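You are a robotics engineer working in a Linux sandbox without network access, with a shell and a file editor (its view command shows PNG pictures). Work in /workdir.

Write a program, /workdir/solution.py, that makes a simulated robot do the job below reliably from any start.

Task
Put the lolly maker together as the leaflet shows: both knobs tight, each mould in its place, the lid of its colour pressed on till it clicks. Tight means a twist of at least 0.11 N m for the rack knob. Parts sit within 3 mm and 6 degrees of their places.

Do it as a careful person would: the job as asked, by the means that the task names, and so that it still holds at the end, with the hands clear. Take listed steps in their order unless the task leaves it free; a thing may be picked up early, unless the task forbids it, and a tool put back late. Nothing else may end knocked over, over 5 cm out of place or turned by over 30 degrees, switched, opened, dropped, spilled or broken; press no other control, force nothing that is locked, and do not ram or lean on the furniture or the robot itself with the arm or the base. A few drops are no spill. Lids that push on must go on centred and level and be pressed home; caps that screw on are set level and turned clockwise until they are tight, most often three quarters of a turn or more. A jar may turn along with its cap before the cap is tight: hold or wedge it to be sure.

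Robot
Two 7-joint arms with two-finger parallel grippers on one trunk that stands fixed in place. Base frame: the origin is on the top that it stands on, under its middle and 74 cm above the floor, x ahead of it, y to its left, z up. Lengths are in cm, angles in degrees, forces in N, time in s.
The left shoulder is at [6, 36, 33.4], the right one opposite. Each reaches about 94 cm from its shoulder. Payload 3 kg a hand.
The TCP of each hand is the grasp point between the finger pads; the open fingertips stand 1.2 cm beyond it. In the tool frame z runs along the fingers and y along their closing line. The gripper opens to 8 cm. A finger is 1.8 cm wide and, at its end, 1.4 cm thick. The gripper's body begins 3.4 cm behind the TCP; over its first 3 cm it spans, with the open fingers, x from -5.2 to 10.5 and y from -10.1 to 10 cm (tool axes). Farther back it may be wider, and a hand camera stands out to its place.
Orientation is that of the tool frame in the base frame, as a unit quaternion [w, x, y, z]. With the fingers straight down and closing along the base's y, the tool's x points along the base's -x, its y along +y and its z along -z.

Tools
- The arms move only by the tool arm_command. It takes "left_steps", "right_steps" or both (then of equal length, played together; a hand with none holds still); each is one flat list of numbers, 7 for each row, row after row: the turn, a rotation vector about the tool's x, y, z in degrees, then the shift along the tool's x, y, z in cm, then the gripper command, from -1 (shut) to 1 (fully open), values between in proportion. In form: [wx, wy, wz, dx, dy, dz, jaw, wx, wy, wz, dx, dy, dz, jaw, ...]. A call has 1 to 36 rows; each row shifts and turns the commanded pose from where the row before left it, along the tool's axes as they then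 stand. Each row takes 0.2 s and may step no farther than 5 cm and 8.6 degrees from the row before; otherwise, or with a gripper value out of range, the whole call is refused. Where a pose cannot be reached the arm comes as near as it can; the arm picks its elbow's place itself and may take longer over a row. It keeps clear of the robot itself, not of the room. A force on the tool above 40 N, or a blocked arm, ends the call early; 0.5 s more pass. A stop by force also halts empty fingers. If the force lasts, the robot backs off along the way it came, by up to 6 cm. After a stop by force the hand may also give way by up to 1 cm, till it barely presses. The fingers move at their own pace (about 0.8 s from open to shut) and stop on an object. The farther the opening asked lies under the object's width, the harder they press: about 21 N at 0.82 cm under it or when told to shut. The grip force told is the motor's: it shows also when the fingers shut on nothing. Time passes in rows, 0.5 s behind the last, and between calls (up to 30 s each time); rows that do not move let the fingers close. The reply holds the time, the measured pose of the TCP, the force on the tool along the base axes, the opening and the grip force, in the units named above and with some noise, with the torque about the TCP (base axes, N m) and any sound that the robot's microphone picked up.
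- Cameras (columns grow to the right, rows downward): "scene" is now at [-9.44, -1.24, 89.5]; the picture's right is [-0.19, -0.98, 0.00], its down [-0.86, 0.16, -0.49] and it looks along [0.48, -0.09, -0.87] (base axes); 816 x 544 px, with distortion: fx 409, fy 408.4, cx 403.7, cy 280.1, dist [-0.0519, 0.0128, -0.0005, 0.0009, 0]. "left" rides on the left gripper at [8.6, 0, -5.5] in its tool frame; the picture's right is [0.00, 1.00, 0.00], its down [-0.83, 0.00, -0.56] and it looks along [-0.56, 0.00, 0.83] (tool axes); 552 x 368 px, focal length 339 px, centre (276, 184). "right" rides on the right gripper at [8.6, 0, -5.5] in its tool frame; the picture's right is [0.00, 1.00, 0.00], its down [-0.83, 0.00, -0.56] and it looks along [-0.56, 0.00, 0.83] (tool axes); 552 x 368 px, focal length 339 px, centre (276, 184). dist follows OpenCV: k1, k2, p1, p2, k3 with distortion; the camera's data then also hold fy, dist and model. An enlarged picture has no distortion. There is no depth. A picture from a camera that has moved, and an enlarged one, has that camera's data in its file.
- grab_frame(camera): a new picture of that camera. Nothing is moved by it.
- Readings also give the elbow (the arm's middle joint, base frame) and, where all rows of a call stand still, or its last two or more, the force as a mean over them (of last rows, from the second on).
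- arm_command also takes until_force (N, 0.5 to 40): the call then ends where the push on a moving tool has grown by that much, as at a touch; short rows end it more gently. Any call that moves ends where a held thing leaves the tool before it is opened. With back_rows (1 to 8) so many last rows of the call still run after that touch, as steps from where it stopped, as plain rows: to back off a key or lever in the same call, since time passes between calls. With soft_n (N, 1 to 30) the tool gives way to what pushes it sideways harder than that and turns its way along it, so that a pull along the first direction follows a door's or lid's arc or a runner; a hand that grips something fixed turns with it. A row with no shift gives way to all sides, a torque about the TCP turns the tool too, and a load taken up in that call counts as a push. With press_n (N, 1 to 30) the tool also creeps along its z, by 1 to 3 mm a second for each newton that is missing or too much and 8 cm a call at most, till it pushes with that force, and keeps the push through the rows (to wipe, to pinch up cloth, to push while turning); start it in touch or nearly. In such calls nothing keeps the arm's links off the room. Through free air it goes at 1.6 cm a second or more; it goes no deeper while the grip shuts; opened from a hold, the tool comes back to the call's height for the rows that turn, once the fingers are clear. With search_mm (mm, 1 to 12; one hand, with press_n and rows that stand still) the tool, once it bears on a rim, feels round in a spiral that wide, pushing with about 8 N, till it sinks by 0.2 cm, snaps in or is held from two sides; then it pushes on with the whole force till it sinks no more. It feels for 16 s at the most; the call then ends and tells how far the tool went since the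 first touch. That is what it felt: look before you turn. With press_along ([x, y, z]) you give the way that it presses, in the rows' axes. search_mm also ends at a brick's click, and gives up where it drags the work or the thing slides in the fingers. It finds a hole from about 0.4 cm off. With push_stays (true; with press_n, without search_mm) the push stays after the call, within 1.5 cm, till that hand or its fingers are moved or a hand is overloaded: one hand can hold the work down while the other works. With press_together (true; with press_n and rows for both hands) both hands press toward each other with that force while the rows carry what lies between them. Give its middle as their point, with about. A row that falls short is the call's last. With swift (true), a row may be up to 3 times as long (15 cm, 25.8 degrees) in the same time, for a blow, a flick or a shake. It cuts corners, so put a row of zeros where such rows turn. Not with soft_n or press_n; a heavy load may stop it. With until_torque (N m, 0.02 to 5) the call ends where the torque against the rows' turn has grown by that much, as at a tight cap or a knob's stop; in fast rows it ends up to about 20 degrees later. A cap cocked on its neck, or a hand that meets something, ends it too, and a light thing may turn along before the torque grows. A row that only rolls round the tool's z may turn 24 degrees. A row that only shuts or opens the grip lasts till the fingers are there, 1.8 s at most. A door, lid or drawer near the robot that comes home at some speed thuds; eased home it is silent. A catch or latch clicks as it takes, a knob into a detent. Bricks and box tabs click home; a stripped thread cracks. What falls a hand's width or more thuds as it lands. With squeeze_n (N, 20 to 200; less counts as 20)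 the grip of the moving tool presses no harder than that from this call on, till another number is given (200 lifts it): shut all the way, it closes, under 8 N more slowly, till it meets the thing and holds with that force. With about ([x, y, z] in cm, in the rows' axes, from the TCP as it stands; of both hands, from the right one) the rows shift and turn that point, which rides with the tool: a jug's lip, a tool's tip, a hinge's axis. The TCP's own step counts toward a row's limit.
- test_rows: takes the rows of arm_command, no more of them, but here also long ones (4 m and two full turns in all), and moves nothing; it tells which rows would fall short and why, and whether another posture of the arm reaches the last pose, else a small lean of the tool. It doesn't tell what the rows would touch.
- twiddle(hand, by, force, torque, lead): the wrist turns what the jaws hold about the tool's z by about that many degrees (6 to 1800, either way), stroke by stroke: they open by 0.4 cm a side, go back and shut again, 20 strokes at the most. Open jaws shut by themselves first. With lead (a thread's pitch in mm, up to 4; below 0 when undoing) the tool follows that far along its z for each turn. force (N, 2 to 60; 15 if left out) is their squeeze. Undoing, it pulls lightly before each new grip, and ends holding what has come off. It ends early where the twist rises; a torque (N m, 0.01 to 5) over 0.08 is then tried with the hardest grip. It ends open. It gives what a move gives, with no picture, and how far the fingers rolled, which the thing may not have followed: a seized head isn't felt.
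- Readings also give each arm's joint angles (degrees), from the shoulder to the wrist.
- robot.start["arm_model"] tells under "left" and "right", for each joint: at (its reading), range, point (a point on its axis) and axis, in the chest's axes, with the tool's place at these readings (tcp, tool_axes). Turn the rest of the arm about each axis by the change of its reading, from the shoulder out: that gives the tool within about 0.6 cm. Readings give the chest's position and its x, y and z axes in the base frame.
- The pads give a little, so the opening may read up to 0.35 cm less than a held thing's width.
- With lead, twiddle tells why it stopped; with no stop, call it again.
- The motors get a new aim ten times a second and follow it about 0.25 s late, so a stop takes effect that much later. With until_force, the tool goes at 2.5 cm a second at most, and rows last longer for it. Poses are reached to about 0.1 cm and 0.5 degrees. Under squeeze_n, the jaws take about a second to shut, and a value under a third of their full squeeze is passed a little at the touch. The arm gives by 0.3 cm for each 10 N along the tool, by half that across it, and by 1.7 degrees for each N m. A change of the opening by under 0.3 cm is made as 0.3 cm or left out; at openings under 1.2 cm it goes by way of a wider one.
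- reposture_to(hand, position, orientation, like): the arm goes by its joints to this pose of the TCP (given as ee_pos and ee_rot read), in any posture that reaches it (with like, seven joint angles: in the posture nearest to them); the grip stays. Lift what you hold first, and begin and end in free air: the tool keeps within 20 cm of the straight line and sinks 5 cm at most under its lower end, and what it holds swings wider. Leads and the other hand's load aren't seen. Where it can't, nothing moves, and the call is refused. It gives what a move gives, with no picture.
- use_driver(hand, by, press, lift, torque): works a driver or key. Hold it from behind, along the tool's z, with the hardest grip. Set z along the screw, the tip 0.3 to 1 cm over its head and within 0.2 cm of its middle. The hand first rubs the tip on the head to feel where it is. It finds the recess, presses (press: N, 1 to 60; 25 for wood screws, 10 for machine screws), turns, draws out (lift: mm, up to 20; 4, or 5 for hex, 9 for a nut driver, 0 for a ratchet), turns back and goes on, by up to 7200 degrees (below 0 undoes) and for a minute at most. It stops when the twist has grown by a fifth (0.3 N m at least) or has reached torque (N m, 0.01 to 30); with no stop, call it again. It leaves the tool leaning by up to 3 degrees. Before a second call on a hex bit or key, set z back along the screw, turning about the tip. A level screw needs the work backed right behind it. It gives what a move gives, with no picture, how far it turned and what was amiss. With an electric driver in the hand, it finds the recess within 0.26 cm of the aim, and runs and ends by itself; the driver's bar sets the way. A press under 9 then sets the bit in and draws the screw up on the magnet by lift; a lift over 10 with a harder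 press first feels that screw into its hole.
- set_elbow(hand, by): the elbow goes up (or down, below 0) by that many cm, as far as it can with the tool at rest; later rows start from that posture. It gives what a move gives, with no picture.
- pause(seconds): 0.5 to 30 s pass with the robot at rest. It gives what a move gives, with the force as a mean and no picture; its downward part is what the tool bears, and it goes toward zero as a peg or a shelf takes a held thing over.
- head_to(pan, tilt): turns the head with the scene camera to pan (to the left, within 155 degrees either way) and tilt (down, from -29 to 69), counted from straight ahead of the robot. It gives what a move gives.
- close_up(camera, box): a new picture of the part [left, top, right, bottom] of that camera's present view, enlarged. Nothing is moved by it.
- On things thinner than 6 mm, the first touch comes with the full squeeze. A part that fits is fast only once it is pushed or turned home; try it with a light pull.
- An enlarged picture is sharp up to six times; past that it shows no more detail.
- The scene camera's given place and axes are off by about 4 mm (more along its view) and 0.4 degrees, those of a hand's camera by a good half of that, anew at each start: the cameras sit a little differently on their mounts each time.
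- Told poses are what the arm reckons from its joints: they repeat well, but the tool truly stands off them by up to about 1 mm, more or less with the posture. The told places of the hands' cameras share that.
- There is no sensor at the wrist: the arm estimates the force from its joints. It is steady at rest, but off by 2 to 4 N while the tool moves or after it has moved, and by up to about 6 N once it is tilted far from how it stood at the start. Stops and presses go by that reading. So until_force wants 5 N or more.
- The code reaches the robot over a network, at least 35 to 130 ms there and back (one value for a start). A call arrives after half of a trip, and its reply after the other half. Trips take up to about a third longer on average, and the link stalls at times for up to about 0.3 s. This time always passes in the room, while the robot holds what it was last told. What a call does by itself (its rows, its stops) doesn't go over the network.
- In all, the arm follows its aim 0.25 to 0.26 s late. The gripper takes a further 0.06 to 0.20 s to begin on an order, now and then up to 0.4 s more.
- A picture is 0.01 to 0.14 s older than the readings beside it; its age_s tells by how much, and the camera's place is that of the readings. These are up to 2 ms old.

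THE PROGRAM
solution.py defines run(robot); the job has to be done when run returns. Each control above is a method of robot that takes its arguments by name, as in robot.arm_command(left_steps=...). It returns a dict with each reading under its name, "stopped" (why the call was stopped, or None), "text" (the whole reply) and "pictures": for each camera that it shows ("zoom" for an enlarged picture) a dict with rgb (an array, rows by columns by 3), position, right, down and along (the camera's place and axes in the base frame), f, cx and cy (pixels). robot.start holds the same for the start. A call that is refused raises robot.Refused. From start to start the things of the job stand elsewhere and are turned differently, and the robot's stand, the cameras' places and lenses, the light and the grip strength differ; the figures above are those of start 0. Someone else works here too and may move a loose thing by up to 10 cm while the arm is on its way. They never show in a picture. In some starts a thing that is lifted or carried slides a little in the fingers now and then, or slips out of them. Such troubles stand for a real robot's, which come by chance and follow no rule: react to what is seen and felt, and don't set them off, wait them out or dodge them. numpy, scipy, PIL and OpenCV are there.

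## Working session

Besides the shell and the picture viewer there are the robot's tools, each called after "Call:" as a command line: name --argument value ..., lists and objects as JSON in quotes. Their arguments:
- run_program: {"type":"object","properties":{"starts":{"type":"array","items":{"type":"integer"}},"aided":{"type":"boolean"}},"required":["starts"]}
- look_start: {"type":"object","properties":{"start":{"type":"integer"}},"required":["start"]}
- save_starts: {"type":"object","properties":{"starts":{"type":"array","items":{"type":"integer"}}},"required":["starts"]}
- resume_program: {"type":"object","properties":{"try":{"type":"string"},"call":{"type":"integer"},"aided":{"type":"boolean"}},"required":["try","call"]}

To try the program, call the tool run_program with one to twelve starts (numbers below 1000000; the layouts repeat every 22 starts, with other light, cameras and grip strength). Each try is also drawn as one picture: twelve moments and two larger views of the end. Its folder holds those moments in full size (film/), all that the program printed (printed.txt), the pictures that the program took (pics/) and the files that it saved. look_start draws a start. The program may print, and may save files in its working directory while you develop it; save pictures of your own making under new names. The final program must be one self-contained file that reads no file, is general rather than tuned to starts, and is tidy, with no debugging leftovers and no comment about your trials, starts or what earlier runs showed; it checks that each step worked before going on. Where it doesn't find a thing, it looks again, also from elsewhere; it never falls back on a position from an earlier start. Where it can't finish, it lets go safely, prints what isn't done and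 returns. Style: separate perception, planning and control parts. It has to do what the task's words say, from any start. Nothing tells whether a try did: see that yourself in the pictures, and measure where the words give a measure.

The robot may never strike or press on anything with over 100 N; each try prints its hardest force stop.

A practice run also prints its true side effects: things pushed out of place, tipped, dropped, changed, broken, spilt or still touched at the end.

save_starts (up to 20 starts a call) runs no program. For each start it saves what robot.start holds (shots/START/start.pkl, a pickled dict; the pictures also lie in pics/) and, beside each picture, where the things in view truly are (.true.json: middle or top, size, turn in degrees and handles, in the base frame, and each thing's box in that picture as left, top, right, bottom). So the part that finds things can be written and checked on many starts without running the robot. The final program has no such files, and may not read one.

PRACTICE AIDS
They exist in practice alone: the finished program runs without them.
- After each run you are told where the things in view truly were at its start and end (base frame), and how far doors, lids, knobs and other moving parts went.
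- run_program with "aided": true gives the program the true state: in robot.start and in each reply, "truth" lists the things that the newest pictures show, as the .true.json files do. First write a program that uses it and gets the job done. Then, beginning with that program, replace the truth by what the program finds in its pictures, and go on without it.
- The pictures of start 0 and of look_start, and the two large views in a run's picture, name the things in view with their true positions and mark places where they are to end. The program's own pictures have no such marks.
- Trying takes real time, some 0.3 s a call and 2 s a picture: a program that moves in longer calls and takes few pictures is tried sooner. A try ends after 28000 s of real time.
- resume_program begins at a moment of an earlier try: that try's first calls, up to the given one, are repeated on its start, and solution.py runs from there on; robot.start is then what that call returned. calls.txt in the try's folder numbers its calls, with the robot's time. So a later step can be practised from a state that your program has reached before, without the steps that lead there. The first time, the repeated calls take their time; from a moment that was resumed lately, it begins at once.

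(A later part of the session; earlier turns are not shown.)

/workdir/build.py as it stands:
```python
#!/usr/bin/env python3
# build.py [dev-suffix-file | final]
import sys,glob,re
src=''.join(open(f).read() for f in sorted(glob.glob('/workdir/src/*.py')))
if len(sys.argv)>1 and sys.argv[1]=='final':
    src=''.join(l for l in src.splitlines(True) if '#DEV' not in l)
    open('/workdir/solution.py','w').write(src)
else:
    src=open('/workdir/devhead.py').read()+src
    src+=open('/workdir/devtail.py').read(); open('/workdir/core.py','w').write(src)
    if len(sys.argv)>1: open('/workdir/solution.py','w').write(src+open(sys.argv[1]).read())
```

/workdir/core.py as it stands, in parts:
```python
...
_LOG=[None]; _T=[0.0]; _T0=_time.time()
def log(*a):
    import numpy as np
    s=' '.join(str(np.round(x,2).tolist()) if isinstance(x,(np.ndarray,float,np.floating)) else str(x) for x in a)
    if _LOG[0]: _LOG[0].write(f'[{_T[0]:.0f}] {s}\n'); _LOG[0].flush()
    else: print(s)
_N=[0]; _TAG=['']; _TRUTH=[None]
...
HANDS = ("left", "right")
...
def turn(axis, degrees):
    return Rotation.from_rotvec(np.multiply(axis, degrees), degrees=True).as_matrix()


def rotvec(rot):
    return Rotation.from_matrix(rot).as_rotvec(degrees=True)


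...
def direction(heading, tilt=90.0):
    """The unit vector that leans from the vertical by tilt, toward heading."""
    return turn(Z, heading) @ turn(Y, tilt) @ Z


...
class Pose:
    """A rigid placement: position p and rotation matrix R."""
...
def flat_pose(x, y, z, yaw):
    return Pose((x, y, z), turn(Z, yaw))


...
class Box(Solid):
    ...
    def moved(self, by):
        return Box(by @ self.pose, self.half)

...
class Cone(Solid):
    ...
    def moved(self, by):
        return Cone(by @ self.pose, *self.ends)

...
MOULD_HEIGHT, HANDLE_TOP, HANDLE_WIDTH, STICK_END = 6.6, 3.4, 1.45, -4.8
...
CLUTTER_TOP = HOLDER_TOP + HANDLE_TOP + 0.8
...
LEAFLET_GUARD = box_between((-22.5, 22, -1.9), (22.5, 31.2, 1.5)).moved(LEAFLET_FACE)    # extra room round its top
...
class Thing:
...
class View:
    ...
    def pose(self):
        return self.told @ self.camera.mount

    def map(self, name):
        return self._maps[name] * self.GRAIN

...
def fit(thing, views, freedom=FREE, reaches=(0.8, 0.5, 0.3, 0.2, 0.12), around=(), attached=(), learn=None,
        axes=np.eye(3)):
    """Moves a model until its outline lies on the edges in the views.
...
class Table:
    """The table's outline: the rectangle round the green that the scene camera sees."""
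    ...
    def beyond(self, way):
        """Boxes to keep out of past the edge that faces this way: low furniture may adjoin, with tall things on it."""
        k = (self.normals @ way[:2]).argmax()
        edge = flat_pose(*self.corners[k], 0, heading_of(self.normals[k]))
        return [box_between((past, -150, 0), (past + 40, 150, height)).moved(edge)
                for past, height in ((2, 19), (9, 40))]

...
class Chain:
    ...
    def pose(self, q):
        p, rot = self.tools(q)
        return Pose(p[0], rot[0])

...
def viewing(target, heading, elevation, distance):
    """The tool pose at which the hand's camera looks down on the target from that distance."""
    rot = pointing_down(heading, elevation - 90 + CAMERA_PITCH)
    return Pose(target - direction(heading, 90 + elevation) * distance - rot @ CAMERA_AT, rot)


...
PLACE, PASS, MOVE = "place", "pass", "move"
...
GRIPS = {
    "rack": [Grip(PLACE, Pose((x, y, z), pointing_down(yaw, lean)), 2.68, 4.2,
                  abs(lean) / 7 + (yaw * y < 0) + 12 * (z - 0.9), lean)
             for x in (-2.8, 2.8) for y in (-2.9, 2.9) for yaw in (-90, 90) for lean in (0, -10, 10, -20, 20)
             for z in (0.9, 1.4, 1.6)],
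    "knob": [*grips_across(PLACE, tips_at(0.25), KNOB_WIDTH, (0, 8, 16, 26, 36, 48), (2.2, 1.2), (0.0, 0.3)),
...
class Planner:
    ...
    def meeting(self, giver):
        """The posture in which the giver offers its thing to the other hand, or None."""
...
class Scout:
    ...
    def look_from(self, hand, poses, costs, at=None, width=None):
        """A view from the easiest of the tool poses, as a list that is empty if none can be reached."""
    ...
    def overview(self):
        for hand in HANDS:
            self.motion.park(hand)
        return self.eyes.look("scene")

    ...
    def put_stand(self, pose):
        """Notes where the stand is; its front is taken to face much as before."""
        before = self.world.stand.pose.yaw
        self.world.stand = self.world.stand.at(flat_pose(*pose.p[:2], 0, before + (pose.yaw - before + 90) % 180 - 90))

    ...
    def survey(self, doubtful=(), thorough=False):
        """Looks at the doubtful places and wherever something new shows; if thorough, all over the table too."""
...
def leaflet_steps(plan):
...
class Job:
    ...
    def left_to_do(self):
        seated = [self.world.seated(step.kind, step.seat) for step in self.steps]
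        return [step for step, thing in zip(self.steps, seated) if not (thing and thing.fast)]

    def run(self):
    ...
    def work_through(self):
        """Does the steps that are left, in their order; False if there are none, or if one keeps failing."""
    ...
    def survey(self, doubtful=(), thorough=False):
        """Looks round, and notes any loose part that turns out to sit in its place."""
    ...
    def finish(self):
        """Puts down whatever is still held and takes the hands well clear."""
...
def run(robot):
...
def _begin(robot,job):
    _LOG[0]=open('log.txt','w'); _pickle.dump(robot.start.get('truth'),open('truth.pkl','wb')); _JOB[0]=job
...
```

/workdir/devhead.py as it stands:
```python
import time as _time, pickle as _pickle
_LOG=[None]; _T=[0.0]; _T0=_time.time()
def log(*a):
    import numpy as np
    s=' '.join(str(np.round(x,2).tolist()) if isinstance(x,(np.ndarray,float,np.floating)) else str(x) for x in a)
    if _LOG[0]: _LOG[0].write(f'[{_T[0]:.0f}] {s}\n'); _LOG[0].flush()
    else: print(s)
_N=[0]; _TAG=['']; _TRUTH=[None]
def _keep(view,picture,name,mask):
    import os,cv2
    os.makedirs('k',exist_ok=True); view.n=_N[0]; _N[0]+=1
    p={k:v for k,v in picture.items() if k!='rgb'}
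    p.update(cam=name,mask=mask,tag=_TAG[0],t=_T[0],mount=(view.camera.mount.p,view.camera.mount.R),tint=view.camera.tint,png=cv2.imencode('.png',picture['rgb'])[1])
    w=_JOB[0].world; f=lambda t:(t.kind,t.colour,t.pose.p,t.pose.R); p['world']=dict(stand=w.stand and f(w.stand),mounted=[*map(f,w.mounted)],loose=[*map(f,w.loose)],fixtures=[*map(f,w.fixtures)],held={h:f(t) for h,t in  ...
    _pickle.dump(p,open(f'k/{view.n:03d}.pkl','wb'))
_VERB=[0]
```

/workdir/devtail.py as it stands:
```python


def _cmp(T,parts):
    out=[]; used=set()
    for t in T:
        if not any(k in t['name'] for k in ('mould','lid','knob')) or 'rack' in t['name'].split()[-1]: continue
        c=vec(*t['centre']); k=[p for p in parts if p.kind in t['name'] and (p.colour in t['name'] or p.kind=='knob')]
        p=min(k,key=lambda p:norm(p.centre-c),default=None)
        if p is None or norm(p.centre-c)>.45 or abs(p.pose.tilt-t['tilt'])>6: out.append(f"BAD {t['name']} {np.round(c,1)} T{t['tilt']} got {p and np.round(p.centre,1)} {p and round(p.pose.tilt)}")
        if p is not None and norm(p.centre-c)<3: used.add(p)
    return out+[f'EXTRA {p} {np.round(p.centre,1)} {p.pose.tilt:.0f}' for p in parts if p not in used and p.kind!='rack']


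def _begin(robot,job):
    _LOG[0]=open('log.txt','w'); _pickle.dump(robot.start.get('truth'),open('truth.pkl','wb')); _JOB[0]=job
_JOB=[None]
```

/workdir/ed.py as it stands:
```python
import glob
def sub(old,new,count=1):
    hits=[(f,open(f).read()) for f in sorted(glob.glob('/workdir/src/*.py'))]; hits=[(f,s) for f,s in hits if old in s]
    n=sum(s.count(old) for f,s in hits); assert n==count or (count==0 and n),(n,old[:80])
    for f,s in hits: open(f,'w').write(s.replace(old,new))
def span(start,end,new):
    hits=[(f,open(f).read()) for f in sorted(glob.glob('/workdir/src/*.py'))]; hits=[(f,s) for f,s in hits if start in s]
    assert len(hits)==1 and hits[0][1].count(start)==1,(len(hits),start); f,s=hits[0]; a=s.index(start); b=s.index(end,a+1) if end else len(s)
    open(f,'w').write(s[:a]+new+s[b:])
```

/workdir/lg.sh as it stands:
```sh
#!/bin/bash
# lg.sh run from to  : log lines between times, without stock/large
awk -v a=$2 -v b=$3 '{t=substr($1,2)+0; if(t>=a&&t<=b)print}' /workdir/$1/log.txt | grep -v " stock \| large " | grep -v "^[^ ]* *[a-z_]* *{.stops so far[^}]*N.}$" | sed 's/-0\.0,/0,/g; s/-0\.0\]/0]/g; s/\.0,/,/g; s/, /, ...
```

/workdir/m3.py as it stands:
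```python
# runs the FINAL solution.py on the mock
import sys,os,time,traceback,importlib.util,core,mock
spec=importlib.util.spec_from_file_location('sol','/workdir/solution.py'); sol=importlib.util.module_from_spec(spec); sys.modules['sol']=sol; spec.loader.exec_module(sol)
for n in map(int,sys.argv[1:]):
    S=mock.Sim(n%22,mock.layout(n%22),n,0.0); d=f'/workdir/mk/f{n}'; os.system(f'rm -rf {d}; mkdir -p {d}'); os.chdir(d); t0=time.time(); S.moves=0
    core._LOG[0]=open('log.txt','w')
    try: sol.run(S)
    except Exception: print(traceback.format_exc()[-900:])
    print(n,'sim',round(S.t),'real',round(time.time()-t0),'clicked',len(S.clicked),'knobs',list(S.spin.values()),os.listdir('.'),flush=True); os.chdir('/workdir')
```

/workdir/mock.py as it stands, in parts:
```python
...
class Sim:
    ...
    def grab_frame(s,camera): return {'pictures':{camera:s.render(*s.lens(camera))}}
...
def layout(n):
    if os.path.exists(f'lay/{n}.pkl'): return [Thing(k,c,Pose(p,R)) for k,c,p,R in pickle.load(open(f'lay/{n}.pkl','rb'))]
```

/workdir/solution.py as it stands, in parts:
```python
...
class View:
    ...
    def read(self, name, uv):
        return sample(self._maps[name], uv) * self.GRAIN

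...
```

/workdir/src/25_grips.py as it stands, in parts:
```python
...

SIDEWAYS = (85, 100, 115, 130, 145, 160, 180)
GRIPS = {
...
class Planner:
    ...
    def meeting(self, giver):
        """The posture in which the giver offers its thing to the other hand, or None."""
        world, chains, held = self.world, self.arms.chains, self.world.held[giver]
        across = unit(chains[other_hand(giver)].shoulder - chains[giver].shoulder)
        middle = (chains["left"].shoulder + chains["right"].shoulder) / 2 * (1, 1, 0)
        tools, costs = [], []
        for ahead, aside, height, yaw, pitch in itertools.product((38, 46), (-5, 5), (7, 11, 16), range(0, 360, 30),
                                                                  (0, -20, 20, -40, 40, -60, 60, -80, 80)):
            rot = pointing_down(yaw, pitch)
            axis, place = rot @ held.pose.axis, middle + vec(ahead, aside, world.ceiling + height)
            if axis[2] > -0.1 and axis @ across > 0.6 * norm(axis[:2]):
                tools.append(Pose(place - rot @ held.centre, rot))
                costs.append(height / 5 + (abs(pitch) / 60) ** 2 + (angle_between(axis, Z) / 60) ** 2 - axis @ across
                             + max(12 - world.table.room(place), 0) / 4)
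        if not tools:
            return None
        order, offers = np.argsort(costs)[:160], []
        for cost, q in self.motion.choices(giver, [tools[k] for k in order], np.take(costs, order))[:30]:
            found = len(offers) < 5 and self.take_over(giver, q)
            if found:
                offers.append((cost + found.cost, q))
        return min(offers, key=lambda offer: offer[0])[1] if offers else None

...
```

```bash
cd /workdir && ./build.py && cat > t57.py <<'E'
import core,mock,sys,time,os
from core import *
def setup(n):
    S=mock.Sim(n,mock.layout(n),n,0); os.makedirs('/workdir/mk/t',exist_ok=True); os.chdir('/workdir/mk/t'); core._LOG[0]=open('log.txt','w')
    job=Job(S); w=job.world; w.table=Table(job.scout.overview()); os.chdir('/workdir')
    g=lambda *k:[t for t in S.things if t.kind in k]
    w.leaflet,w.stand,w.ceiling=g('leaflet')[0],g('stand')[0],CLUTTER_TOP
    w.keep_out=[*w.table.beyond(w.leaflet.pose.R[:,1]),LEAFLET_GUARD.moved(w.leaflet.pose)]
    w.fixtures=g('tray','holders','rests'); w.loose=[]
    return S,job,w
if __name__=='__main__':
    S,job,w=setup(int(sys.argv[1])); print({t.kind for t in S.things})
    for kind in ('mould','lid'):
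        seen=set()
        for grip in GRIPS[kind]:
            if grip.use!=PASS or grip.lean in seen or abs(grip.lean)<125: continue
            seen.add(grip.lean); out=[]
            for h in HANDS:
                w.held={h:Thing(kind,'green',grip.holds)}; q=job.planner.meeting(h)
                out.append(None if q is None else (job.arms.chains[h].pose(q).p.round(),round(180-job.arms.chains[h].pose(q).tilt)))
            print(kind,grip.lean,out,flush=True)
E
OMP_NUM_THREADS=1 python t57.py 3
```

```text
Traceback (most recent call last):
  File "/workdir/t57.py", line 12, in <module>
    S,job,w=setup(int(sys.argv[1])); print({t.kind for t in S.things})
            ~~~~~^^^^^^^^^^^^^^^^^^
  File "/workdir/t57.py", line 5, in setup
    job=Job(S); w=job.world; w.table=Table(job.scout.overview()); os.chdir('/workdir')
                                           ~~~~~~~~~~~~~~~~~~^^
  File "/workdir/core.py", line 2086, in overview
    return self.eyes.look("scene")
           ~~~~~~~~~~~~~~^^^^^^^^^
  File "/workdir/core.py", line 2014, in look
    _keep(view, picture, name, ([(b.pose.p, b.pose.R, b.half) for b in mask[0]], *mask[1:]))  #DEV
    ~~~~~^^^^^^^^^^^^^^^^^^^^^^^^^^^^^^^^^^^^^^^^^^^^^^^^^^^^^^^^^^^^^^^^^^^^^^^^^^^^^^^^^^^
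  File "/workdir/core.py", line 14, in _keep
    w=_JOB[0].world; f=lambda t:(t.kind,t.colour,t.pose.p,t.pose.R); p['world']=dict(stand=w.stand and f(w.stand),mounted=[*map(f,w.mounted)],loose=[*map(f,w.loose)],fixtures=[*map(f,w.fixtures)],held={h:f(t) for h,t in w.held.items()},leaflet=w.leaflet and f(w.leaflet),tools={h:(_JOB[0].arms.pose(h).p,_JOB[0].arms.pose(h).R) for h in ('left','right')})
      ^^^^^^^^^^^^^
AttributeError: 'NoneType' object has no attribute 'world'
```

```bash
cd /workdir && sed -i 's/job=Job(S); w=job.world;/job=Job(S); core._JOB[0]=job; w=job.world;/' t57.py && OMP_NUM_THREADS=1 python t57.py 3; OMP_NUM_THREADS=1 python t57.py 9
```

```text
{'mould', 'stand', 'holders', 'rack', 'tray', 'leaflet', 'knob', 'lid'}
mould -180 [None, None]
mould -160 [(array([53., -4., 26.]), 80), (array([53., -6., 26.]), 80)]
mould -145 [(array([53., -4., 21.]), 60), (array([53., -6., 21.]), 60)]
mould -130 [(array([52., -3., 17.]), 40), (array([52.,  3., 17.]), 40)]
mould 130 [(array([53., -4., 16.]), 60), (array([53., -6., 16.]), 60)]
mould 145 [(array([53., -4., 17.]), 60), (array([52., -7., 17.]), 60)]
mould 160 [(array([53., -4., 21.]), 80), (array([53., -6., 21.]), 80)]
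mould 180 [None, None]
lid -180 [None, None]
lid -160 [(array([53., -3., 25.]), 80), (array([53., -7., 25.]), 80)]
lid -145 [(array([53., -3., 21.]), 60), (array([53., -7., 21.]), 60)]
lid -130 [(array([52., -3., 17.]), 40), (array([52.,  2., 17.]), 40)]
lid 130 [(array([53., -3., 16.]), 60), (array([53., -7., 16.]), 60)]
lid 145 [(array([53., -3., 17.]), 60), (array([52., -8., 17.]), 60)]
lid 160 [(array([53., -3., 20.]), 80), (array([53., -7., 20.]), 80)]
lid 180 [None, None]
{'mould', 'knob', 'tray', 'lid', 'rack', 'leaflet', 'holders', 'stand'}
mould -180 [None, None]
mould -160 [(array([53., -4., 26.]), 80), (array([53., -6., 26.]), 80)]
mould -145 [(array([53., -4., 21.]), 60), (array([53., -6., 21.]), 60)]
mould -130 [(array([52., -3., 17.]), 40), (array([52., -7., 17.]), 40)]
mould 130 [(array([53., -4., 16.]), 60), (array([53., -6., 16.]), 60)]
mould 145 [(array([53., -4., 17.]), 60), (array([52., -7., 17.]), 60)]
mould 160 [(array([53., -4., 21.]), 80), (array([53., -6., 21.]), 80)]
mould 180 [None, None]
lid -180 [None, None]
lid -160 [(array([53., -3., 25.]), 80), (array([53., -7., 25.]), 80)]
lid -145 [(array([53., -3., 21.]), 60), (array([53., -7., 21.]), 60)]
lid -130 [(array([52., -2., 17.]), 40), (array([52., -7., 17.]), 40)]
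lid 130 [(array([53., -3., 16.]), 60), (array([53., -7., 16.]), 60)]
lid 145 [(array([53., -3., 17.]), 60), (array([52., -7., 17.]), 60)]
lid 160 [(array([53., -3., 20.]), 80), (array([53., -7., 20.]), 80)]
lid 180 [None, None]
```

```bash
cd /workdir && cmp solution.py final_v1.py; python - <<'E'
from ed import *
import re
s=open('src/25_grips.py').read()
if '160, 180)' in s.split('SIDEWAYS = ')[1].split('\n')[0]:
    sub('''                                                                  (0, -20, 20, -40, 40, -60, 60, -80, 80)):''',
        '''                                                                  (*range(-80, 81, 20), -90, 90)):''')
E
./build.py; OMP_NUM_THREADS=1 python t57.py 3 | grep "180\|160"; grep -n "SIDEWAYS = " src/*.py; grep -n "range(-80, 81" src/*.py
```

```text
mould -180 [(array([53., -4., 21.]), 90), (array([52., -7., 21.]), 90)]
mould -160 [(array([53., -4., 26.]), 80), (array([53., -6., 26.]), 80)]
mould 160 [(array([53., -4., 21.]), 80), (array([53., -6., 21.]), 80)]
mould 180 [(array([53., -4., 21.]), 90), (array([52., -7., 21.]), 90)]
lid -180 [(array([53.,  7., 21.]), 90), (array([52., -8., 21.]), 90)]
lid -160 [(array([53., -3., 25.]), 80), (array([53., -7., 25.]), 80)]
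lid 160 [(array([53., -3., 20.]), 80), (array([53., -7., 20.]), 80)]
lid 180 [(array([53.,  7., 21.]), 90), (array([52., -8., 21.]), 90)]
src/25_grips.py:66:SIDEWAYS = (85, 100, 115, 130, 145, 160, 180)
src/25_grips.py:322:                                                                  (*range(-80, 81, 20), -90, 90)):
```

```bash
cd /workdir && python - <<'E'
from ed import *
sub('SIDEWAYS = (85, 100, 115, 130, 145, 160, 180)','SIDEWAYS = (85, 100, 115, 130, 145, 160)')
E
./build.py d0.py; cat > m4.py <<'E'
# mock with every table-standing mould upside down
import sys,os,core,mock,time,traceback
from core import *
for n in map(int,sys.argv[1:]):
    L=mock.layout(n%22)
    for t in L:
        if t.kind=='mould' and t.pose.tilt<10: t.pose=t.pose@Pose((0,0,MOULD_HEIGHT),turn(X,180))
    S=mock.Sim(n%22,L,n,0.); d=f'/workdir/mk/{n}'; os.system(f'rm -rf {d}; mkdir -p {d}'); os.chdir(d); core._N[0]=0; t0=time.time()
    try: core.run(S)
    except Exception: print(traceback.format_exc()[-900:])
    print(n,'sim',round(S.t),'real',round(time.time()-t0),'clicked',len(S.clicked),'knobs',list(S.spin.values()),flush=True); os.system('grep "SIM \\|pick .*mould" log.txt | cut -c1-130 | head -24'); os.chdir('/workdir')
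E
(OMP_NUM_THREADS=1 python m4.py 3 > o1.txt 2>&1 & OMP_NUM_THREADS=1 python m4.py 9 > o2.txt 2>&1; wait); tail -n 40 o1.txt o2.txt
```

```text
==> o1.txt <==
The lolly maker is put together.
3 sim 1339 real 221 clicked 6 knobs [2000, 2000]
[598] pick red mould [26.8, -26.7, 4.11] tilt 179.96 left pass 160 2.8 5.0 cost 9.47 [23.48, 44.77, 49.21, 106.81, -21.12, 37.56, 
[662] pick yellow mould [60.6, 2.4, 3.32] tilt 179.98 right pass 160 2.8 5.0 cost 8.66 [0.03, 39.18, 35.24, 103.37, -2.38, 40.38, 
[723] pick green mould [22.0, -4.5, 3.32] tilt 179.96 left pass 160 2.8 5.0 cost 9.18 [-21.48, 38.82, 78.99, 143.52, -30.72, 42.61
[790] pick green mould [10.71, -14.1, 3.33] tilt 179.94 left pass 160 2.8 5.0 cost 10.22 [5.48, 37.82, 70.01, 138.08, -31.06, 30.4
[865] pick red mould [22.3, -36.49, 4.11] tilt 179.93 left pass 145 2.8 5.0 cost 11.46 [35.15, 58.11, 48.56, 85.09, -6.77, 44.69, 
[936] pick yellow mould [50.6, -15.2, 3.31] tilt 179.9 right pass -160 2.8 5.0 cost 8.57 [17.09, 17.87, 9.53, 123.71, -8.77, 58.51

==> o2.txt <==
The lolly maker is put together.
9 sim 1329 real 228 clicked 6 knobs [2000, 2000]
[609] pick red mould [25.31, -23.1, 4.13] tilt 179.98 left pass 160 2.8 5.0 cost 9.43 [16.52, 41.56, 53.7, 116.8, -25.02, 32.23, -
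[672] pick yellow mould [63.99, 0.5, 3.31] tilt 179.94 right pass 160 2.8 5.0 cost 8.66 [2.34, 37.24, 29.97, 106.3, -2.58, 28.71, 
[732] pick green mould [53.9, -14.5, 3.3] tilt 179.98 right pass -160 2.8 5.0 cost 8.75 [25.04, 22.4, -0.73, 116.03, -0.4, 61.55, 
[796] pick green mould [41.71, -31.3, 3.33] tilt 179.94 right pass -160 2.8 5.0 cost 9.21 [5.94, -0.2, 1.65, 149.52, -0.44, 50.61,
[860] pick red mould [24.51, -37.18, 4.12] tilt 179.96 left pass 145 2.8 5.0 cost 10.99 [33.39, 56.84, 48.13, 90.17, -10.4, 31.97,
[923] pick yellow mould [43.6, -17.41, 3.31] tilt 179.93 right pass 160 2.8 5.0 cost 8.73 [-26.96, 13.65, 53.79, 137.88, -17.18, 5
[930] SIM collision yellow mould tray -0.3 [43.64, -17.37, 5.52]
```

Call:
resume_program --try "051_start253" --call 835 --aided false

```text
start 253: the program crashed; ended at 1081 s after 48 calls; force stops 0; side effects: none; picture: runs/052_start253/film.png
truly, at the start (base frame, cm): lolly stand middle [43.8, 8.2, 3.0], turned 23.0 degrees; mould rack middle [22.3, -17.3, 2.2], turned 45.0 degrees; red lolly mould middle [29.0, -27.9, 4.1], turned -64.0 degrees; yellow lolly mould middle [24.5, -0.9, 3.3], turned 132.0 degrees; green lolly mould middle [18.5, -38.7, 1.5], turned 146.0 degrees; green lolly mould middle [44.3, -15.1, 3.3], turned -140.0 degrees; red lolly mould middle [28.4, -35.9, 4.1], turned -61.0 degrees; yellow lolly mould middle [55.1, -6.4, 3.3], turned -157.0 degrees; rack knob middle [81.3, 10.7, 0.8], turned -131.0 degrees; rack knob middle [69.0, -0.7, 0.8], turned 23.0 degrees; red lolly lid middle [71.4, 22.6, 5.5], turned 45.0 degrees; yellow lolly lid middle [70.3, 13.6, 3.1], turned 114.0 degrees; green lolly lid middle [71.4, 33.2, 5.5], turned 45.0 degrees; green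 lolly lid middle [78.8, 21.8, 3.1], turned 126.0 degrees; red lolly lid middle [66.1, 27.9, 5.5], turned 45.0 degrees; yellow lolly lid middle [76.7, 27.9, 5.5], turned 45.0 degrees
truly, at the end (base frame, cm): 
Looking from elsewhere: the left arm finds no way.
Looking from elsewhere: the left arm finds no way.
Traceback (most recent call last):
  File "solution.py", line 2897, in run
    job.run()
    ~~~~~~~^^
  File "solution.py", line 2756, in run
    self.scout.get_bearings()
    ~~~~~~~~~~~~~~~~~~~~~~~^^
  File "solution.py", line 2111, in get_bearings
    self.calibrate_scene()
    ~~~~~~~~~~~~~~~~~~~~^^
  File "solution.py", line 2141, in calibrate_scene
    view, stand = self.eyes.look("scene", self.world.stand.centre, 40), self.world.stand
                  ~~~~~~~~~~~~~~^^^^^^^^^^^^^^^^^^^^^^^^^^^^^^^^^^^^^^
  File "solution.py", line 2010, in look
    picture = robot.close_up(camera=name, box=self._box(name, at, width))["pictures"]["zoom"]
                                              ~~~~~~~~~^^^^^^^^^^^^^^^^^
  File "solution.py", line 2018, in _box
    lens = self.arms.robot.start["pictures"][name]
           ~~~~~~~~~~~~~~~~~~~~~~~~~~~~~~~~~^^^^^^
KeyError: 'scene'
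```

```bash
cd /workdir && cat d13.py; echo ------; cat d11.py; echo -----; cat runs/052_start253/log.txt | cut -c1-200 | head -30; cat src/35_eyes.py
```

```text
def run(robot):
    def step(tag,rows):
        r=robot.arm_command(left_steps=rows); print(tag,r['t'],r['left_finger_gap'],r['left_contact_force'],r['left_ee_pos'],r.get('heard'),r['stopped'],end=' ')
        T=robot.grab_frame(camera='left').get('truth') or []
        T=T.get('things',[]) if isinstance(T,dict) else T
        print([(t['centre'],t['yaw'],t['tilt']) for t in T if t['name'] in('lolly stand',)])
    step('shut',[0,0,0,0,0,0,-1])
    step('open',[0,0,0,0,0,0,0.05])
    step('up',[0,0,0,0,0,-0.4,0.05]*3)
    step('wide',[0,0,0,0,0,0,0.8])
    step('up',[0,0,0,0,0,-0.5,0.8]*2)
    step('roll',[0,0,20,0,0,0,0.8]*2)
    step('roll',[0,0,-20,0,0,0,0.8]*4)
------


def run(robot):
    job = Job(robot)
    _begin(robot, job)
    job.scout.get_bearings()
    job.steps = leaflet_steps(job.scout.plan)
    job.survey()
    world, motion, arms = job.world, job.motion, job.arms
    def lying():
        return [t for t in world.loose if t.kind == "mould" and t.pose.tilt > 45 and norm(t.centre[:2] - (6, -36)) < 20]
    t = lying()[0]
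    world.loose = [x for x in world.loose if x.kind != "rack" or True]
    for hand in HANDS:
        motion.park(hand)
    if _ORACLE:
        frame = axis_pose(t.pose.p, t.pose.axis)
        G = [g for g in GRIPS["mould"] if (frame.R @ g.tool.axis)[2] < -.62]
        tools = [frame @ g.tool for g in G]
        floors = solids_of(x for x in world.fixtures if x.kind == "tray")
        c = np.concatenate([squeeze_cost(tools[k:k + 200], [g.gap for g in G[k:k + 200]], Z, t.solids, floors) for k in range(0, len(G), 200)])
        ok = np.flatnonzero(np.isfinite(c))
        keep, world.loose = world.loose, [t]
        for hand in HANDS:
            sp = motion.space(hand, motion.PARKED)
            for k in ok:
                p, r = tools[k].p[None], tools[k].R[None]
                sd = sp.chain.seeds(p, r, motion.PARKED)[0]
                q, s = sp.chain.solve(np.repeat(p, len(sd), 0), np.repeat(r, len(sd), 0), sd)
                q = q[s]
                if not len(q):
                    continue
                room, mar = sp.rooms(q, False)[0], sp.chain.margin(q)
                j = np.argmax(room - 10 * (mar < 2.5))
                if room[j] > -2.5 and mar[j] > 2.5:
                    steps = [float(v) for row in arms.rows_to(hand, tools[k], 100, turn_step=100) for v in row]
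                    text = robot.test_rows(**{f"{hand}_steps": steps})["text"]
                    log("ORACLE", hand, G[k].lean, G[k].width, G[k].gap, tools[k].p, tools[k].axis, q[j].round(), "room", room[j], "mar", mar[j], text[27:330])
        world.loose = keep
    step = next(s for s in job.steps if s.kind == "mould" and s.colour == t.colour)
    step.takes = lambda thing: thing.kind == "mould" and thing.colour == t.colour and thing.pose.tilt > 45 and norm(thing.centre[:2] - (6, -36)) < 20
    for _ in range(7):
        if not lying():
            break
        log("STEP")
        try:
            job.fetch(step)
            if world.held:
                job.put_aside(step, next(iter(world.held)))
        except MISHAPS as trouble:
            print("Trouble", trouble)
            log("TROUBLE", trouble)
            job.recover(step)
    print("lying left", len(lying()))
    job.finish()


_ORACLE = True
-----
[1021]   large leaflet [12.9, 26.54, 0.0] -135.0 0.4099999964237213 -> [12.61, 27.61, -0.0] -135.82 0.58 0.77
[1021]   large leaflet [28.9, 15.54, 0.0] 45.0 0.38999998569488525 -> [28.74, 15.69, 0.0] 44.45 0.79 0.92
[1032]   large leaflet [28.9, 15.54, 0.0] 42.0 0.46000000834465027 -> [29.4, 16.07, -0.0] 44.4 0.78 0.89
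[1032]   large leaflet [15.9, 29.54, 0.0] -135.0 0.41999998688697815 -> [16.34, 29.58, -0.0] -135.69 0.37 0.87
[1032]   large stand [-3.1, -33.46, 0.0] 45.0 0.3100000023841858 -> [-4.51, -34.44, -0.0] 48.46 0.11 0.78
[1032]   large stand [-0.6, -32.96, 0.0] 30.0 0.28999999165534973 -> [-0.6, -32.96, 0.0] 30.0 0.0 0.0
[1032]   large stand [-4.1, -33.46, 0.0] 63.0 0.27000001072883606 -> [-3.31, -33.73, -0.0] 62.66 0.1 0.67
[1032]   large stand [0.4, -33.46, 0.0] 12.0 0.27000001072883606 -> [0.4, -33.46, 0.0] 12.0 0.0 0.0
[1069]   large leaflet [28.9, 15.54, 0.0] 42.0 0.5099999904632568 -> [29.43, 16.03, 0.0] 44.28 0.8 0.68
[1069]   large leaflet [15.9, 29.54, 0.0] -135.0 0.46000000834465027 -> [16.3, 29.64, 0.0] -135.59 0.47 0.65
[1069]   large stand [-3.1, -33.96, 0.0] 48.0 0.3199999928474426 -> [-4.04, -34.52, 0.0] 42.65 0.09 0.76
[1069]   large stand [-0.1, -32.96, 0.0] 18.0 0.3100000023841858 -> [-0.1, -32.96, 0.0] 18.0 0.0 0.0
[1069]   large stand [1.4, -32.96, 0.0] 0.0 0.2800000011920929 -> [1.4, -32.96, 0.0] 0.0 0.0 0.0
[1069]   large stand [-1.1, 33.54, 0.0] 171.0 0.2800000011920929 -> [-1.1, 33.54, 0.0] 171.0 0.0 0.15
[1069] leaflet [29.43, 16.03, 0.0] 44.28 0.8 stand [-4.04, -34.52, 0.0] 42.65 0.09
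[1075] calibrated left 0 [-4.04, -34.52, 0.0] 42.65 0.0 [0.0, 0.0, 0.0] [0.0, 0.0, 0.0]
[1075]   stand [-0.12, 0.09, -0.0] -0.2 sup 0.12 0.76
[1075]   large stand [-3.6, -33.96, 0.0] 45.0 0.27000001072883606 -> [-4.57, -34.53, -0.0] 50.14 0.11 0.79
[1075]   large stand [0.9, -33.46, 0.0] 21.0 0.25999999046325684 -> [0.9, -33.46, 0.0] 21.0 0.0 0.0
[1075]   large stand [-3.1, 32.04, 0.0] 123.0 0.25 -> [-2.98, 31.78, 0.0] 122.4 0.08 0.79
[1075]   large stand [-3.6, -33.46, 0.0] 63.0 0.25 -> [-3.75, -33.38, 0.0] 61.29 0.08 0.79
[1075] calibrated left 0 [-4.57, -34.53, 0.0] 50.14 0.0 [0.0, 0.0, 0.0] [0.0, 0.0, 0.0]
[1075]   stand [-0.02, -0.01, -0.0] -0.02 sup 0.1 0.78
[1075]   large stand [-3.6, -33.96, 0.0] 45.0 0.27000001072883606 -> [-4.57, -34.52, -0.0] 50.16 0.11 0.79
[1075]   large stand [0.9, -33.46, 0.0] 21.0 0.25999999046325684 -> [0.9, -33.46, 0.0] 21.0 0.0 0.0
[1075]   large stand [-2.6, 32.04, 0.0] 126.0 0.25 -> [-2.96, 31.78, 0.0] 122.52 0.08 0.79
[1075]   large stand [-3.6, -33.46, 0.0] 63.0 0.25 -> [-3.73, -33.38, 0.0] 57.02 0.08 0.78
[1075] calibrated left 0 [-4.57, -34.52, 0.0] 50.16 0.0 [0.0, 0.0, 0.0] [0.0, 0.0, 0.0]
[1075]   stand [-0.01, -0.0, -0.0] -0.17 sup 0.1 0.78
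[1075]   large stand [-3.6, -33.96, 0.0] 45.0 0.27000001072883606 -> [-4.56, -34.53, -0.0] 50.11 0.11 0.79


class Eyes:
    """Takes the pictures."""

    def __init__(self, arms):
        self.arms = arms
        self.cameras = {name: Camera(name, 0.6 if name == "scene" else 0.25) for name in ("scene", *HANDS)}

    def look(self, name, at=None, width=None):
        """A view from a camera; with at and width, enlarged to show that many cm round that point."""
        robot = self.arms.robot
        if at is None:
            picture = robot.grab_frame(camera=name)["pictures"][name]
        else:
            picture = robot.close_up(camera=name, box=self._box(name, at, width))["pictures"]["zoom"]
        view = View(picture, self.cameras[name])
        mask = self._robot_outline(name)
        view.mask_robot(*mask)
        _keep(view, picture, name, ([(b.pose.p, b.pose.R, b.half) for b in mask[0]], *mask[1:]))  #DEV
        return view

    def _box(self, name, at, width):
        lens = self.arms.robot.start["pictures"][name]
        eye = self.arms.pose(name) @ CAMERA_IN_TOOL if name in HANDS else told_pose(lens)
        size, point = vec(*lens["rgb"].shape[1::-1]), eye.local(at)
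        scale = lens["f"] / max(point[2], 1.0)
        half = size / 2 * np.clip(scale * width / size[0], 1 / 6, 1)
        middle = np.clip(vec(lens["cx"], lens["cy"]) + scale * point[:2], half, size - half)
        return [*map(float, middle - half), *map(float, middle + half)]

    def _robot_outline(self, name):
        """The boxes and balls that cover what a camera may see of the robot."""
        arms, boxes = self.arms, []
        centres, radii = [MAST[1].pose((0, 0, z)) for z in range(0, 80, 4)], [4.5] * 20
        for hand, chain in arms.chains.items():
            shown = chain.link < (4 if hand == name else 7)
            boxes += hand_boxes(arms.pose(hand), arms.gap(hand), body=hand != name)
            centres += list(chain.balls(arms.joints(hand))[0, shown])
            radii += list(chain.radii[shown] + 1.2 * (hand != name))
        return boxes, centres, radii
```

```bash
cd /workdir && cat > d14.py <<'E'


def run(robot):
    robot.start.setdefault("pictures", {})
    for name in ("scene", *HANDS):
        robot.start["pictures"][name] = robot.grab_frame(camera=name)["pictures"][name]
    job = Job(robot)
    _begin(robot, job)
    world, scout = job.world, job.scout
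    view = scout.overview()
    world.table = Table(view)
    world.leaflet = Thing("leaflet", "white", flat_pose(29.43, 16.03, 0, 44.28))
    world.stand, world.ceiling = Thing("stand", "white", flat_pose(43.8, 8.2, 0, 23)), CLUTTER_TOP
    world.keep_out = [*world.table.beyond(world.leaflet.pose.R[:, 1]), LEAFLET_GUARD.moved(world.leaflet.pose)]
    scout.plan = "red yellow green green red yellow".split()
    job.steps = leaflet_steps(scout.plan)
    world.mounted = [Thing(s.kind, s.colour, s.seat, fast=True) for s in job.steps[:6]]
    for hand in HANDS:
        camera, middle, yaw, views = scout.eyes.cameras[hand], world.stand.pose.p, world.stand.pose.yaw, []
        for heading, elevation, distance, aside in ((45, 56, 30, 9), (45, 56, 30, -9), (110, 50, 30, 0), (200, 80, 36, 0), (290, 54, 29, 0)):
            poses = [viewing(middle + aside * direction(yaw + 135), yaw + heading + more, elevation, distance + farther) for more in (0, -20, 20) for farther in (0, 4, 8)]
            views += scout.look_from(hand, poses, np.arange(len(poses)) * 0.7, middle, 36)
        found = fit(world.stand, views, (3, 3, 0.05, 0.05, 0.05, 40), (1.2, 0.8, 0.5, 0.3, 0.2, 0.12, 0.1), learn=camera, attached=world.mounted)
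        log("calibrated", hand, len(views), found.thing.pose.p, found.thing.pose.yaw, found.support, camera.mount.p, rotvec(camera.mount.R))
        scout.put_stand(found.thing.pose)
        camera.slack = 0.07
    job.survey()
    job.steps = job.steps[:9]
    job.work_through()
    job.finish()
    print("left", [s.name for s in job.left_to_do()])
E
grep -n '"leaflet"' src/05_things.py src/12_search.py | head -5; grep -n "^def fit" -A8 src/*.py | head -30; ./build.py d14.py
```

```text
src/05_things.py:40:    "leaflet": [box_between((-21.0, 0, -0.4), (21.0, 29.7, 0)).moved(LEAFLET_FACE),
src/12_search.py:130:             "leaflet": ("grey", leaflet_template(), 360)}
src/12_search.py:143:    area = Area(table.corners, 1.0 if kind == "leaflet" else 0.5)
src/12_search.py:328:        image = evidence(view, thing.colour, [other for other in around if other.kind == "leaflet"])
src/12_search.py:361:            same = [thing for thing in (*known, *found) if thing.colour == colour or thing.kind == "leaflet"]
src/10_views.py:278:def fit(thing, views, freedom=FREE, reaches=(0.8, 0.5, 0.3, 0.2, 0.12), around=(), attached=(), learn=None,
src/10_views.py-279-        axes=np.eye(3)):
src/10_views.py-280-    """Moves a model until its outline lies on the edges in the views.
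src/10_views.py-281-
src/10_views.py-282-    freedom is the doubt about its start (cm along, degrees about the axes). The things around
src/10_views.py-283-    may hide it; attached things, given in its frame, move with it. Each view may be off by its
src/10_views.py-284-    camera's slack; with learn, that camera's place on its mount is solved for as well.
src/10_views.py-285-    """
src/10_views.py-286-    first = thing
```

Call:
resume_program --try "051_start253" --call 835 --aided false

```text
start 253: the program ran to its end; ended at 1313 s after 201 calls; force stops 0; side effects: none; picture: runs/053_start253/film.png
truly, at the start (base frame, cm): lolly stand middle [43.8, 8.2, 3.0], turned 23.0 degrees; mould rack middle [22.3, -17.3, 2.2], turned 45.0 degrees; red lolly mould middle [29.0, -27.9, 4.1], turned -64.0 degrees; yellow lolly mould middle [24.5, -0.9, 3.3], turned 132.0 degrees; green lolly mould middle [18.5, -38.7, 1.5], turned 146.0 degrees; green lolly mould middle [44.3, -15.1, 3.3], turned -140.0 degrees; red lolly mould middle [28.4, -35.9, 4.1], turned -61.0 degrees; yellow lolly mould middle [55.1, -6.4, 3.3], turned -157.0 degrees; rack knob middle [81.3, 10.7, 0.8], turned -131.0 degrees; rack knob middle [69.0, -0.7, 0.8], turned 23.0 degrees; red lolly lid middle [71.4, 22.6, 5.5], turned 45.0 degrees; yellow lolly lid middle [70.3, 13.6, 3.1], turned 114.0 degrees; green lolly lid middle [71.4, 33.2, 5.5], turned 45.0 degrees; green lolly lid middle [78.8, 21.8, 3.1], turned 126.0 degrees; red lolly lid middle [66.1, 27.9, 5.5], turned 45.0 degrees; yellow lolly lid middle [76.7, 27.9, 5.5], turned 45.0 degrees
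truly, at the end (base frame, cm): lolly stand middle [43.4, 8.0, 3.0], turned 21.0 degrees; mould rack middle [43.4, 8.1, 4.4], turned 21.0 degrees; red lolly mould middle [37.1, 8.7, 4.1], turned -54.0 degrees; yellow lolly mould middle [49.6, 7.4, 4.1], turned 92.0 degrees; green lolly mould middle [39.3, 3.3, 4.1], turned 127.0 degrees; green lolly mould middle [47.6, 12.8, 4.1], turned -116.0 degrees; red lolly mould middle [44.4, 5.4, 4.1], turned 47.0 degrees; yellow lolly mould middle [42.3, 10.8, 4.1], turned -64.0 degrees; rack knob middle [53.5, 11.9, 5.5], turned 86.0 degrees; rack knob middle [33.3, 4.1, 5.5], turned 83.0 degrees; red lolly lid middle [71.4, 22.6, 5.5], turned 45.0 degrees; yellow lolly lid middle [70.3, 13.6, 3.1], turned 114.0 degrees; green lolly lid middle [71.4, 33.2, 5.5], turned 45.0 degrees; green lolly lid middle [78.8, 21.8, 3.1], turned 126.0 degrees; red lolly lid middle [66.1, 27.9, 5.5], turned 45.0 degrees; yellow lolly lid middle [76.7, 27.9, 5.5], turned 45.0 degrees
left []
```

```bash
cd /workdir; ./lg.sh runs/053_start253 1090 1240 170 | grep -v "large\|stock .*lid\|stock .*tray\|stock .*hold" | head -70
```

```text
[1142] stand [-0.02,0.01,0.01] 0.06 sup 0.94 0.4
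[1142] mounted 6 loose 9
[1142] STEP the green mould at the front left
[1142] pick green mould [58.8,-1.44,3.25] tilt 179.72 left pass -160 2.8 5.0 cost 8.94 [17.94,41.04,17.94,87.81,0.32,68.88,36.12]
[1167] confirm green mould [58.8,-1.44,3.25] shift 0.03 sup 0.98 1.0 share 0.82
[1167] joint [58.82,-1.42,3.2] tilt 179.7 sup 0.96
[1171] advance left short [0,0.04,-0.04] force [0.3,0.5,0.8]
[1172] closed left gap 2.91 for 2.8 force [0.2,0.3,1.1]
[1175] held [0.03,0.02,-0.08] [-0.16,-1.94,-0.02] sup 1.0 0.38 gap 2.91
[1175] STEP the green mould at the front left
[1184] held [-0.02,0,0.05] [-0.01,0.69,0.01] sup 0.67 0.08 gap 2.91
[1184] pass [52.75,6.39,25.54] [-1.8,25.1,14.4,113.7,65.4,90.5,-138.7] [50.82,2.99,26.27] [29.53,-2.41,3.95,145.99,143.13,47.51,-23.4] 3.39
[1191] held [0,-0.09,-0.11] [0.1,0.6,0.04] sup 1.0 0.21 gap 2.91
[1194] advance right short [0.04,0.05,0.03] force [-1.8,-0.7,-1.6]
[1196] closed right gap 3.53 for 3.35 force [-1.3,-1,-1.0]
[1201] STEP the green mould at the front left
[1201] place right [39.23,3.49,6.5] tilt 0.0 4.75 cost 1.93 [-8.07,13.17,57.78,133.07,-17.06,41.09,-54.45]
[1215] stand [-0.02,0.04,0] -0.05 sup 0.85 0.47
[1215] held [0,0.02,0.08] [-0.06,1.06,0] sup 1.0 0.52 gap 3.53
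[1220] advance right short [-0.06,0.04,0.01] force [0.4,0.4,0.4]
[1220] stand [0.01,-0.11,0.01] 0.05 sup 0.79 0.25
[1220] held [0,0.01,-0.03] [-0.18,-0.42,0.01] sup 1.0 0.52 gap 3.53
[1228] STOP row 20 (right hand): force 
[1228] sunk [0.07,-0.04,0.03] force [-0.3,0.9,1.4]
[1232] stand [-0.02,0.09,-0.01] -0.02 sup 0.79 0.55
[1232] seated green mould [0.01,0.01,-0.31] tilt 0.3 sup 0.59 0.52
[1232] STEP the red mould at the front middle
[1232] pick red mould [52.83,-7.35,3.3] tilt 0.0 right place 0 3.35 5.35 cost 3.18 [-16.03,25.7,47.09,126.21,-29.89,39.59,-65.76]
[1238] confirm red mould [52.83,-7.35,3.3] shift 0.04 sup 0.81 1.0 share 0.79
[1238] joint [52.83,-7.31,3.29] tilt 0.0 sup 0.87
```

```bash
cd /workdir && for f in runs/04[0239]*/log.txt runs/03[56]*/log.txt; do grep -H "TROUBLE" $f; done | sed 's/runs.//; s/.log.txt//' | sed -E 's/^[^ ]+ //; s/(red|yellow|green) //; s/(left|right) //' | sort | uniq -c | sort -rn | head -20; for f in $(grep -l "has missed the .* mould" runs/04*/log.txt); do echo "== $f"; n=$(grep -n "has missed the .* mould" $f | head -1 | cut -d: -f1); sed -n "$((n-7)),${n}p" $f | cut -c1-150; tail -n +$n $f | grep "stock .*mould" | head -4 | cut -c1-110; done
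```

```text
     12 TROUBLE no knob for it is to be found 
     10 TROUBLE no mould for it is to be got at 
      9 TROUBLE the hand is stopped on its way in 
      7 TROUBLE the stand is not where it was 
      6 TROUBLE the lid slipped out of the hand 
      6 TROUBLE the knob is not down and tight 
      5 TROUBLE there is no grip on any knob for it 
      5 TROUBLE the hand has missed the knob 
      3 TROUBLE the mould slipped out of the hand 
      3 TROUBLE the hand has missed the mould 
      3 TROUBLE no knob for it is to be got at 
      2 TROUBLE the knob slipped out of the hand 
      2 TROUBLE the knob does not sit at the height 
      1 TROUBLE there is no grip on the knob 
      1 TROUBLE the rack slipped out of the hand 
      1 TROUBLE the parts have been moved about too often 
      1 TROUBLE the lid does not click 
== runs/049_start225/log.txt
[802]   seated red mould [-0.0, 0.01, -0.25] tilt 0.15 sup 0.61 0.51
[802] STEP the yellow mould at the back middle
[802] pick yellow mould [58.96, -8.56, 3.31] tilt 0.0 right place 0 3.35 5.35 cost 3.35 [27.23, 23.68, 0.15, 117.28, -0.1, 39.04, -26.96]
[816]   confirm yellow mould [58.96, -8.56, 3.31] shift 0.02 sup 0.94 1.0 share 0.85
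[816]      joint [58.91, -8.59, 3.32] tilt 0.0 sup 0.88
[820]   advance right short [-0.03, 0.05, 0.02] force [0.1, -0.5, -0.1]
[821]   closed right gap 0.0 for 3.35 force [0.1, -0.4, -0.1]
[825] TROUBLE the right hand has missed the yellow mould 
[852]   stock red mould [25.03, -32.52, 4.09] tilt 0.0 head -18.89
[852]   stock yellow mould [22.78, -2.31, 3.31] tilt 0.0 head 6.25
[852]   stock green mould [23.43, -41.04, 3.3] tilt 0.0 head 12.16
[852]   stock green mould [46.91, -16.4, 3.31] tilt 0.0 head 29.17
== runs/049_start238/log.txt
[941]   seated green mould [0.01, 0.01, 0.02] tilt 0.12 sup 1.0 0.2
[941] STEP the red mould at the front middle
[941] pick red mould [26.35, -22.4, 4.1] tilt 0.0 left place 0 3.35 5.35 cost 4.52 [33.18, 34.29, 40.16, 110.75, -30.36, 45.95, -39.13]
[953]   confirm red mould [26.35, -22.4, 4.1] shift 0.04 sup 1.0 1.0 share 0.81
[953]      joint [26.37, -22.39, 4.11] tilt 0.0 sup 0.99
[957]   advance left short [0.03, -0.03, -0.01] force [0.4, 3.1, -0.6]
[958]   closed left gap 0.0 for 3.35 force [0.5, 3.1, -0.6]
[961] TROUBLE the left hand has missed the red mould 
[988]   stock red mould [34.21, -22.96, 4.1] tilt 0.0 head 25.4
[988]   stock yellow mould [37.49, -20.05, 4.1] tilt 0.0 head 2.67
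== runs/049_start240/log.txt
[1336]   seated green mould [0.02, 0.0, 0.03] tilt 0.2 sup 0.91 0.53
[1336] STEP the red mould at the front middle
[1336] pick red mould [26.06, -21.58, 4.1] tilt 0.0 left place 0 3.35 5.35 cost 4.22 [27.52, 35.7, 46.03, 112.4, -35.15, 46.85, -102.58]
[1342]   confirm red mould [26.06, -21.58, 4.1] shift 0.08 sup 1.0 1.0 share 0.84
[1342]      joint [26.06, -21.56, 4.1] tilt 0.0 sup 1.0
[1346]   advance left short [0.04, -0.03, -0.01] force [-0.8, -0.4, 0.2]
[1348]   closed left gap 0.0 for 3.35 force [-0.8, -0.2, 0.6]
[1352] TROUBLE the left hand has missed the red mould 
[1361]   stock red mould [18.02, -24.15, 3.95] tilt 1.13 head -10.86
[1361]   stock yellow mould [30.59, -15.83, 4.11] tilt 0.0 head -3.63
```

```bash
cd /workdir && ./build.py && ./build.py final && awk 'length>120' solution.py; grep -c "DEV\|_TAG" solution.py; diff final_v1.py solution.py; cp solution.py final_v2.py; OMP_NUM_THREADS=1 python m3.py 6
```

```text
0
1491c1491
< SIDEWAYS = (85, 100, 115, 130, 145, 160, 180)
---
> SIDEWAYS = (85, 100, 115, 130, 145, 160)
1747c1747
<                                                                   (0, -20, 20, -40, 40, -60, 60, -80, 80)):
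---
>                                                                   (*range(-80, 81, 20), -90, 90)):
The lolly maker is put together.
6 sim 1130 real 201 clicked 6 knobs [2000, 2000] ['log.txt']
```

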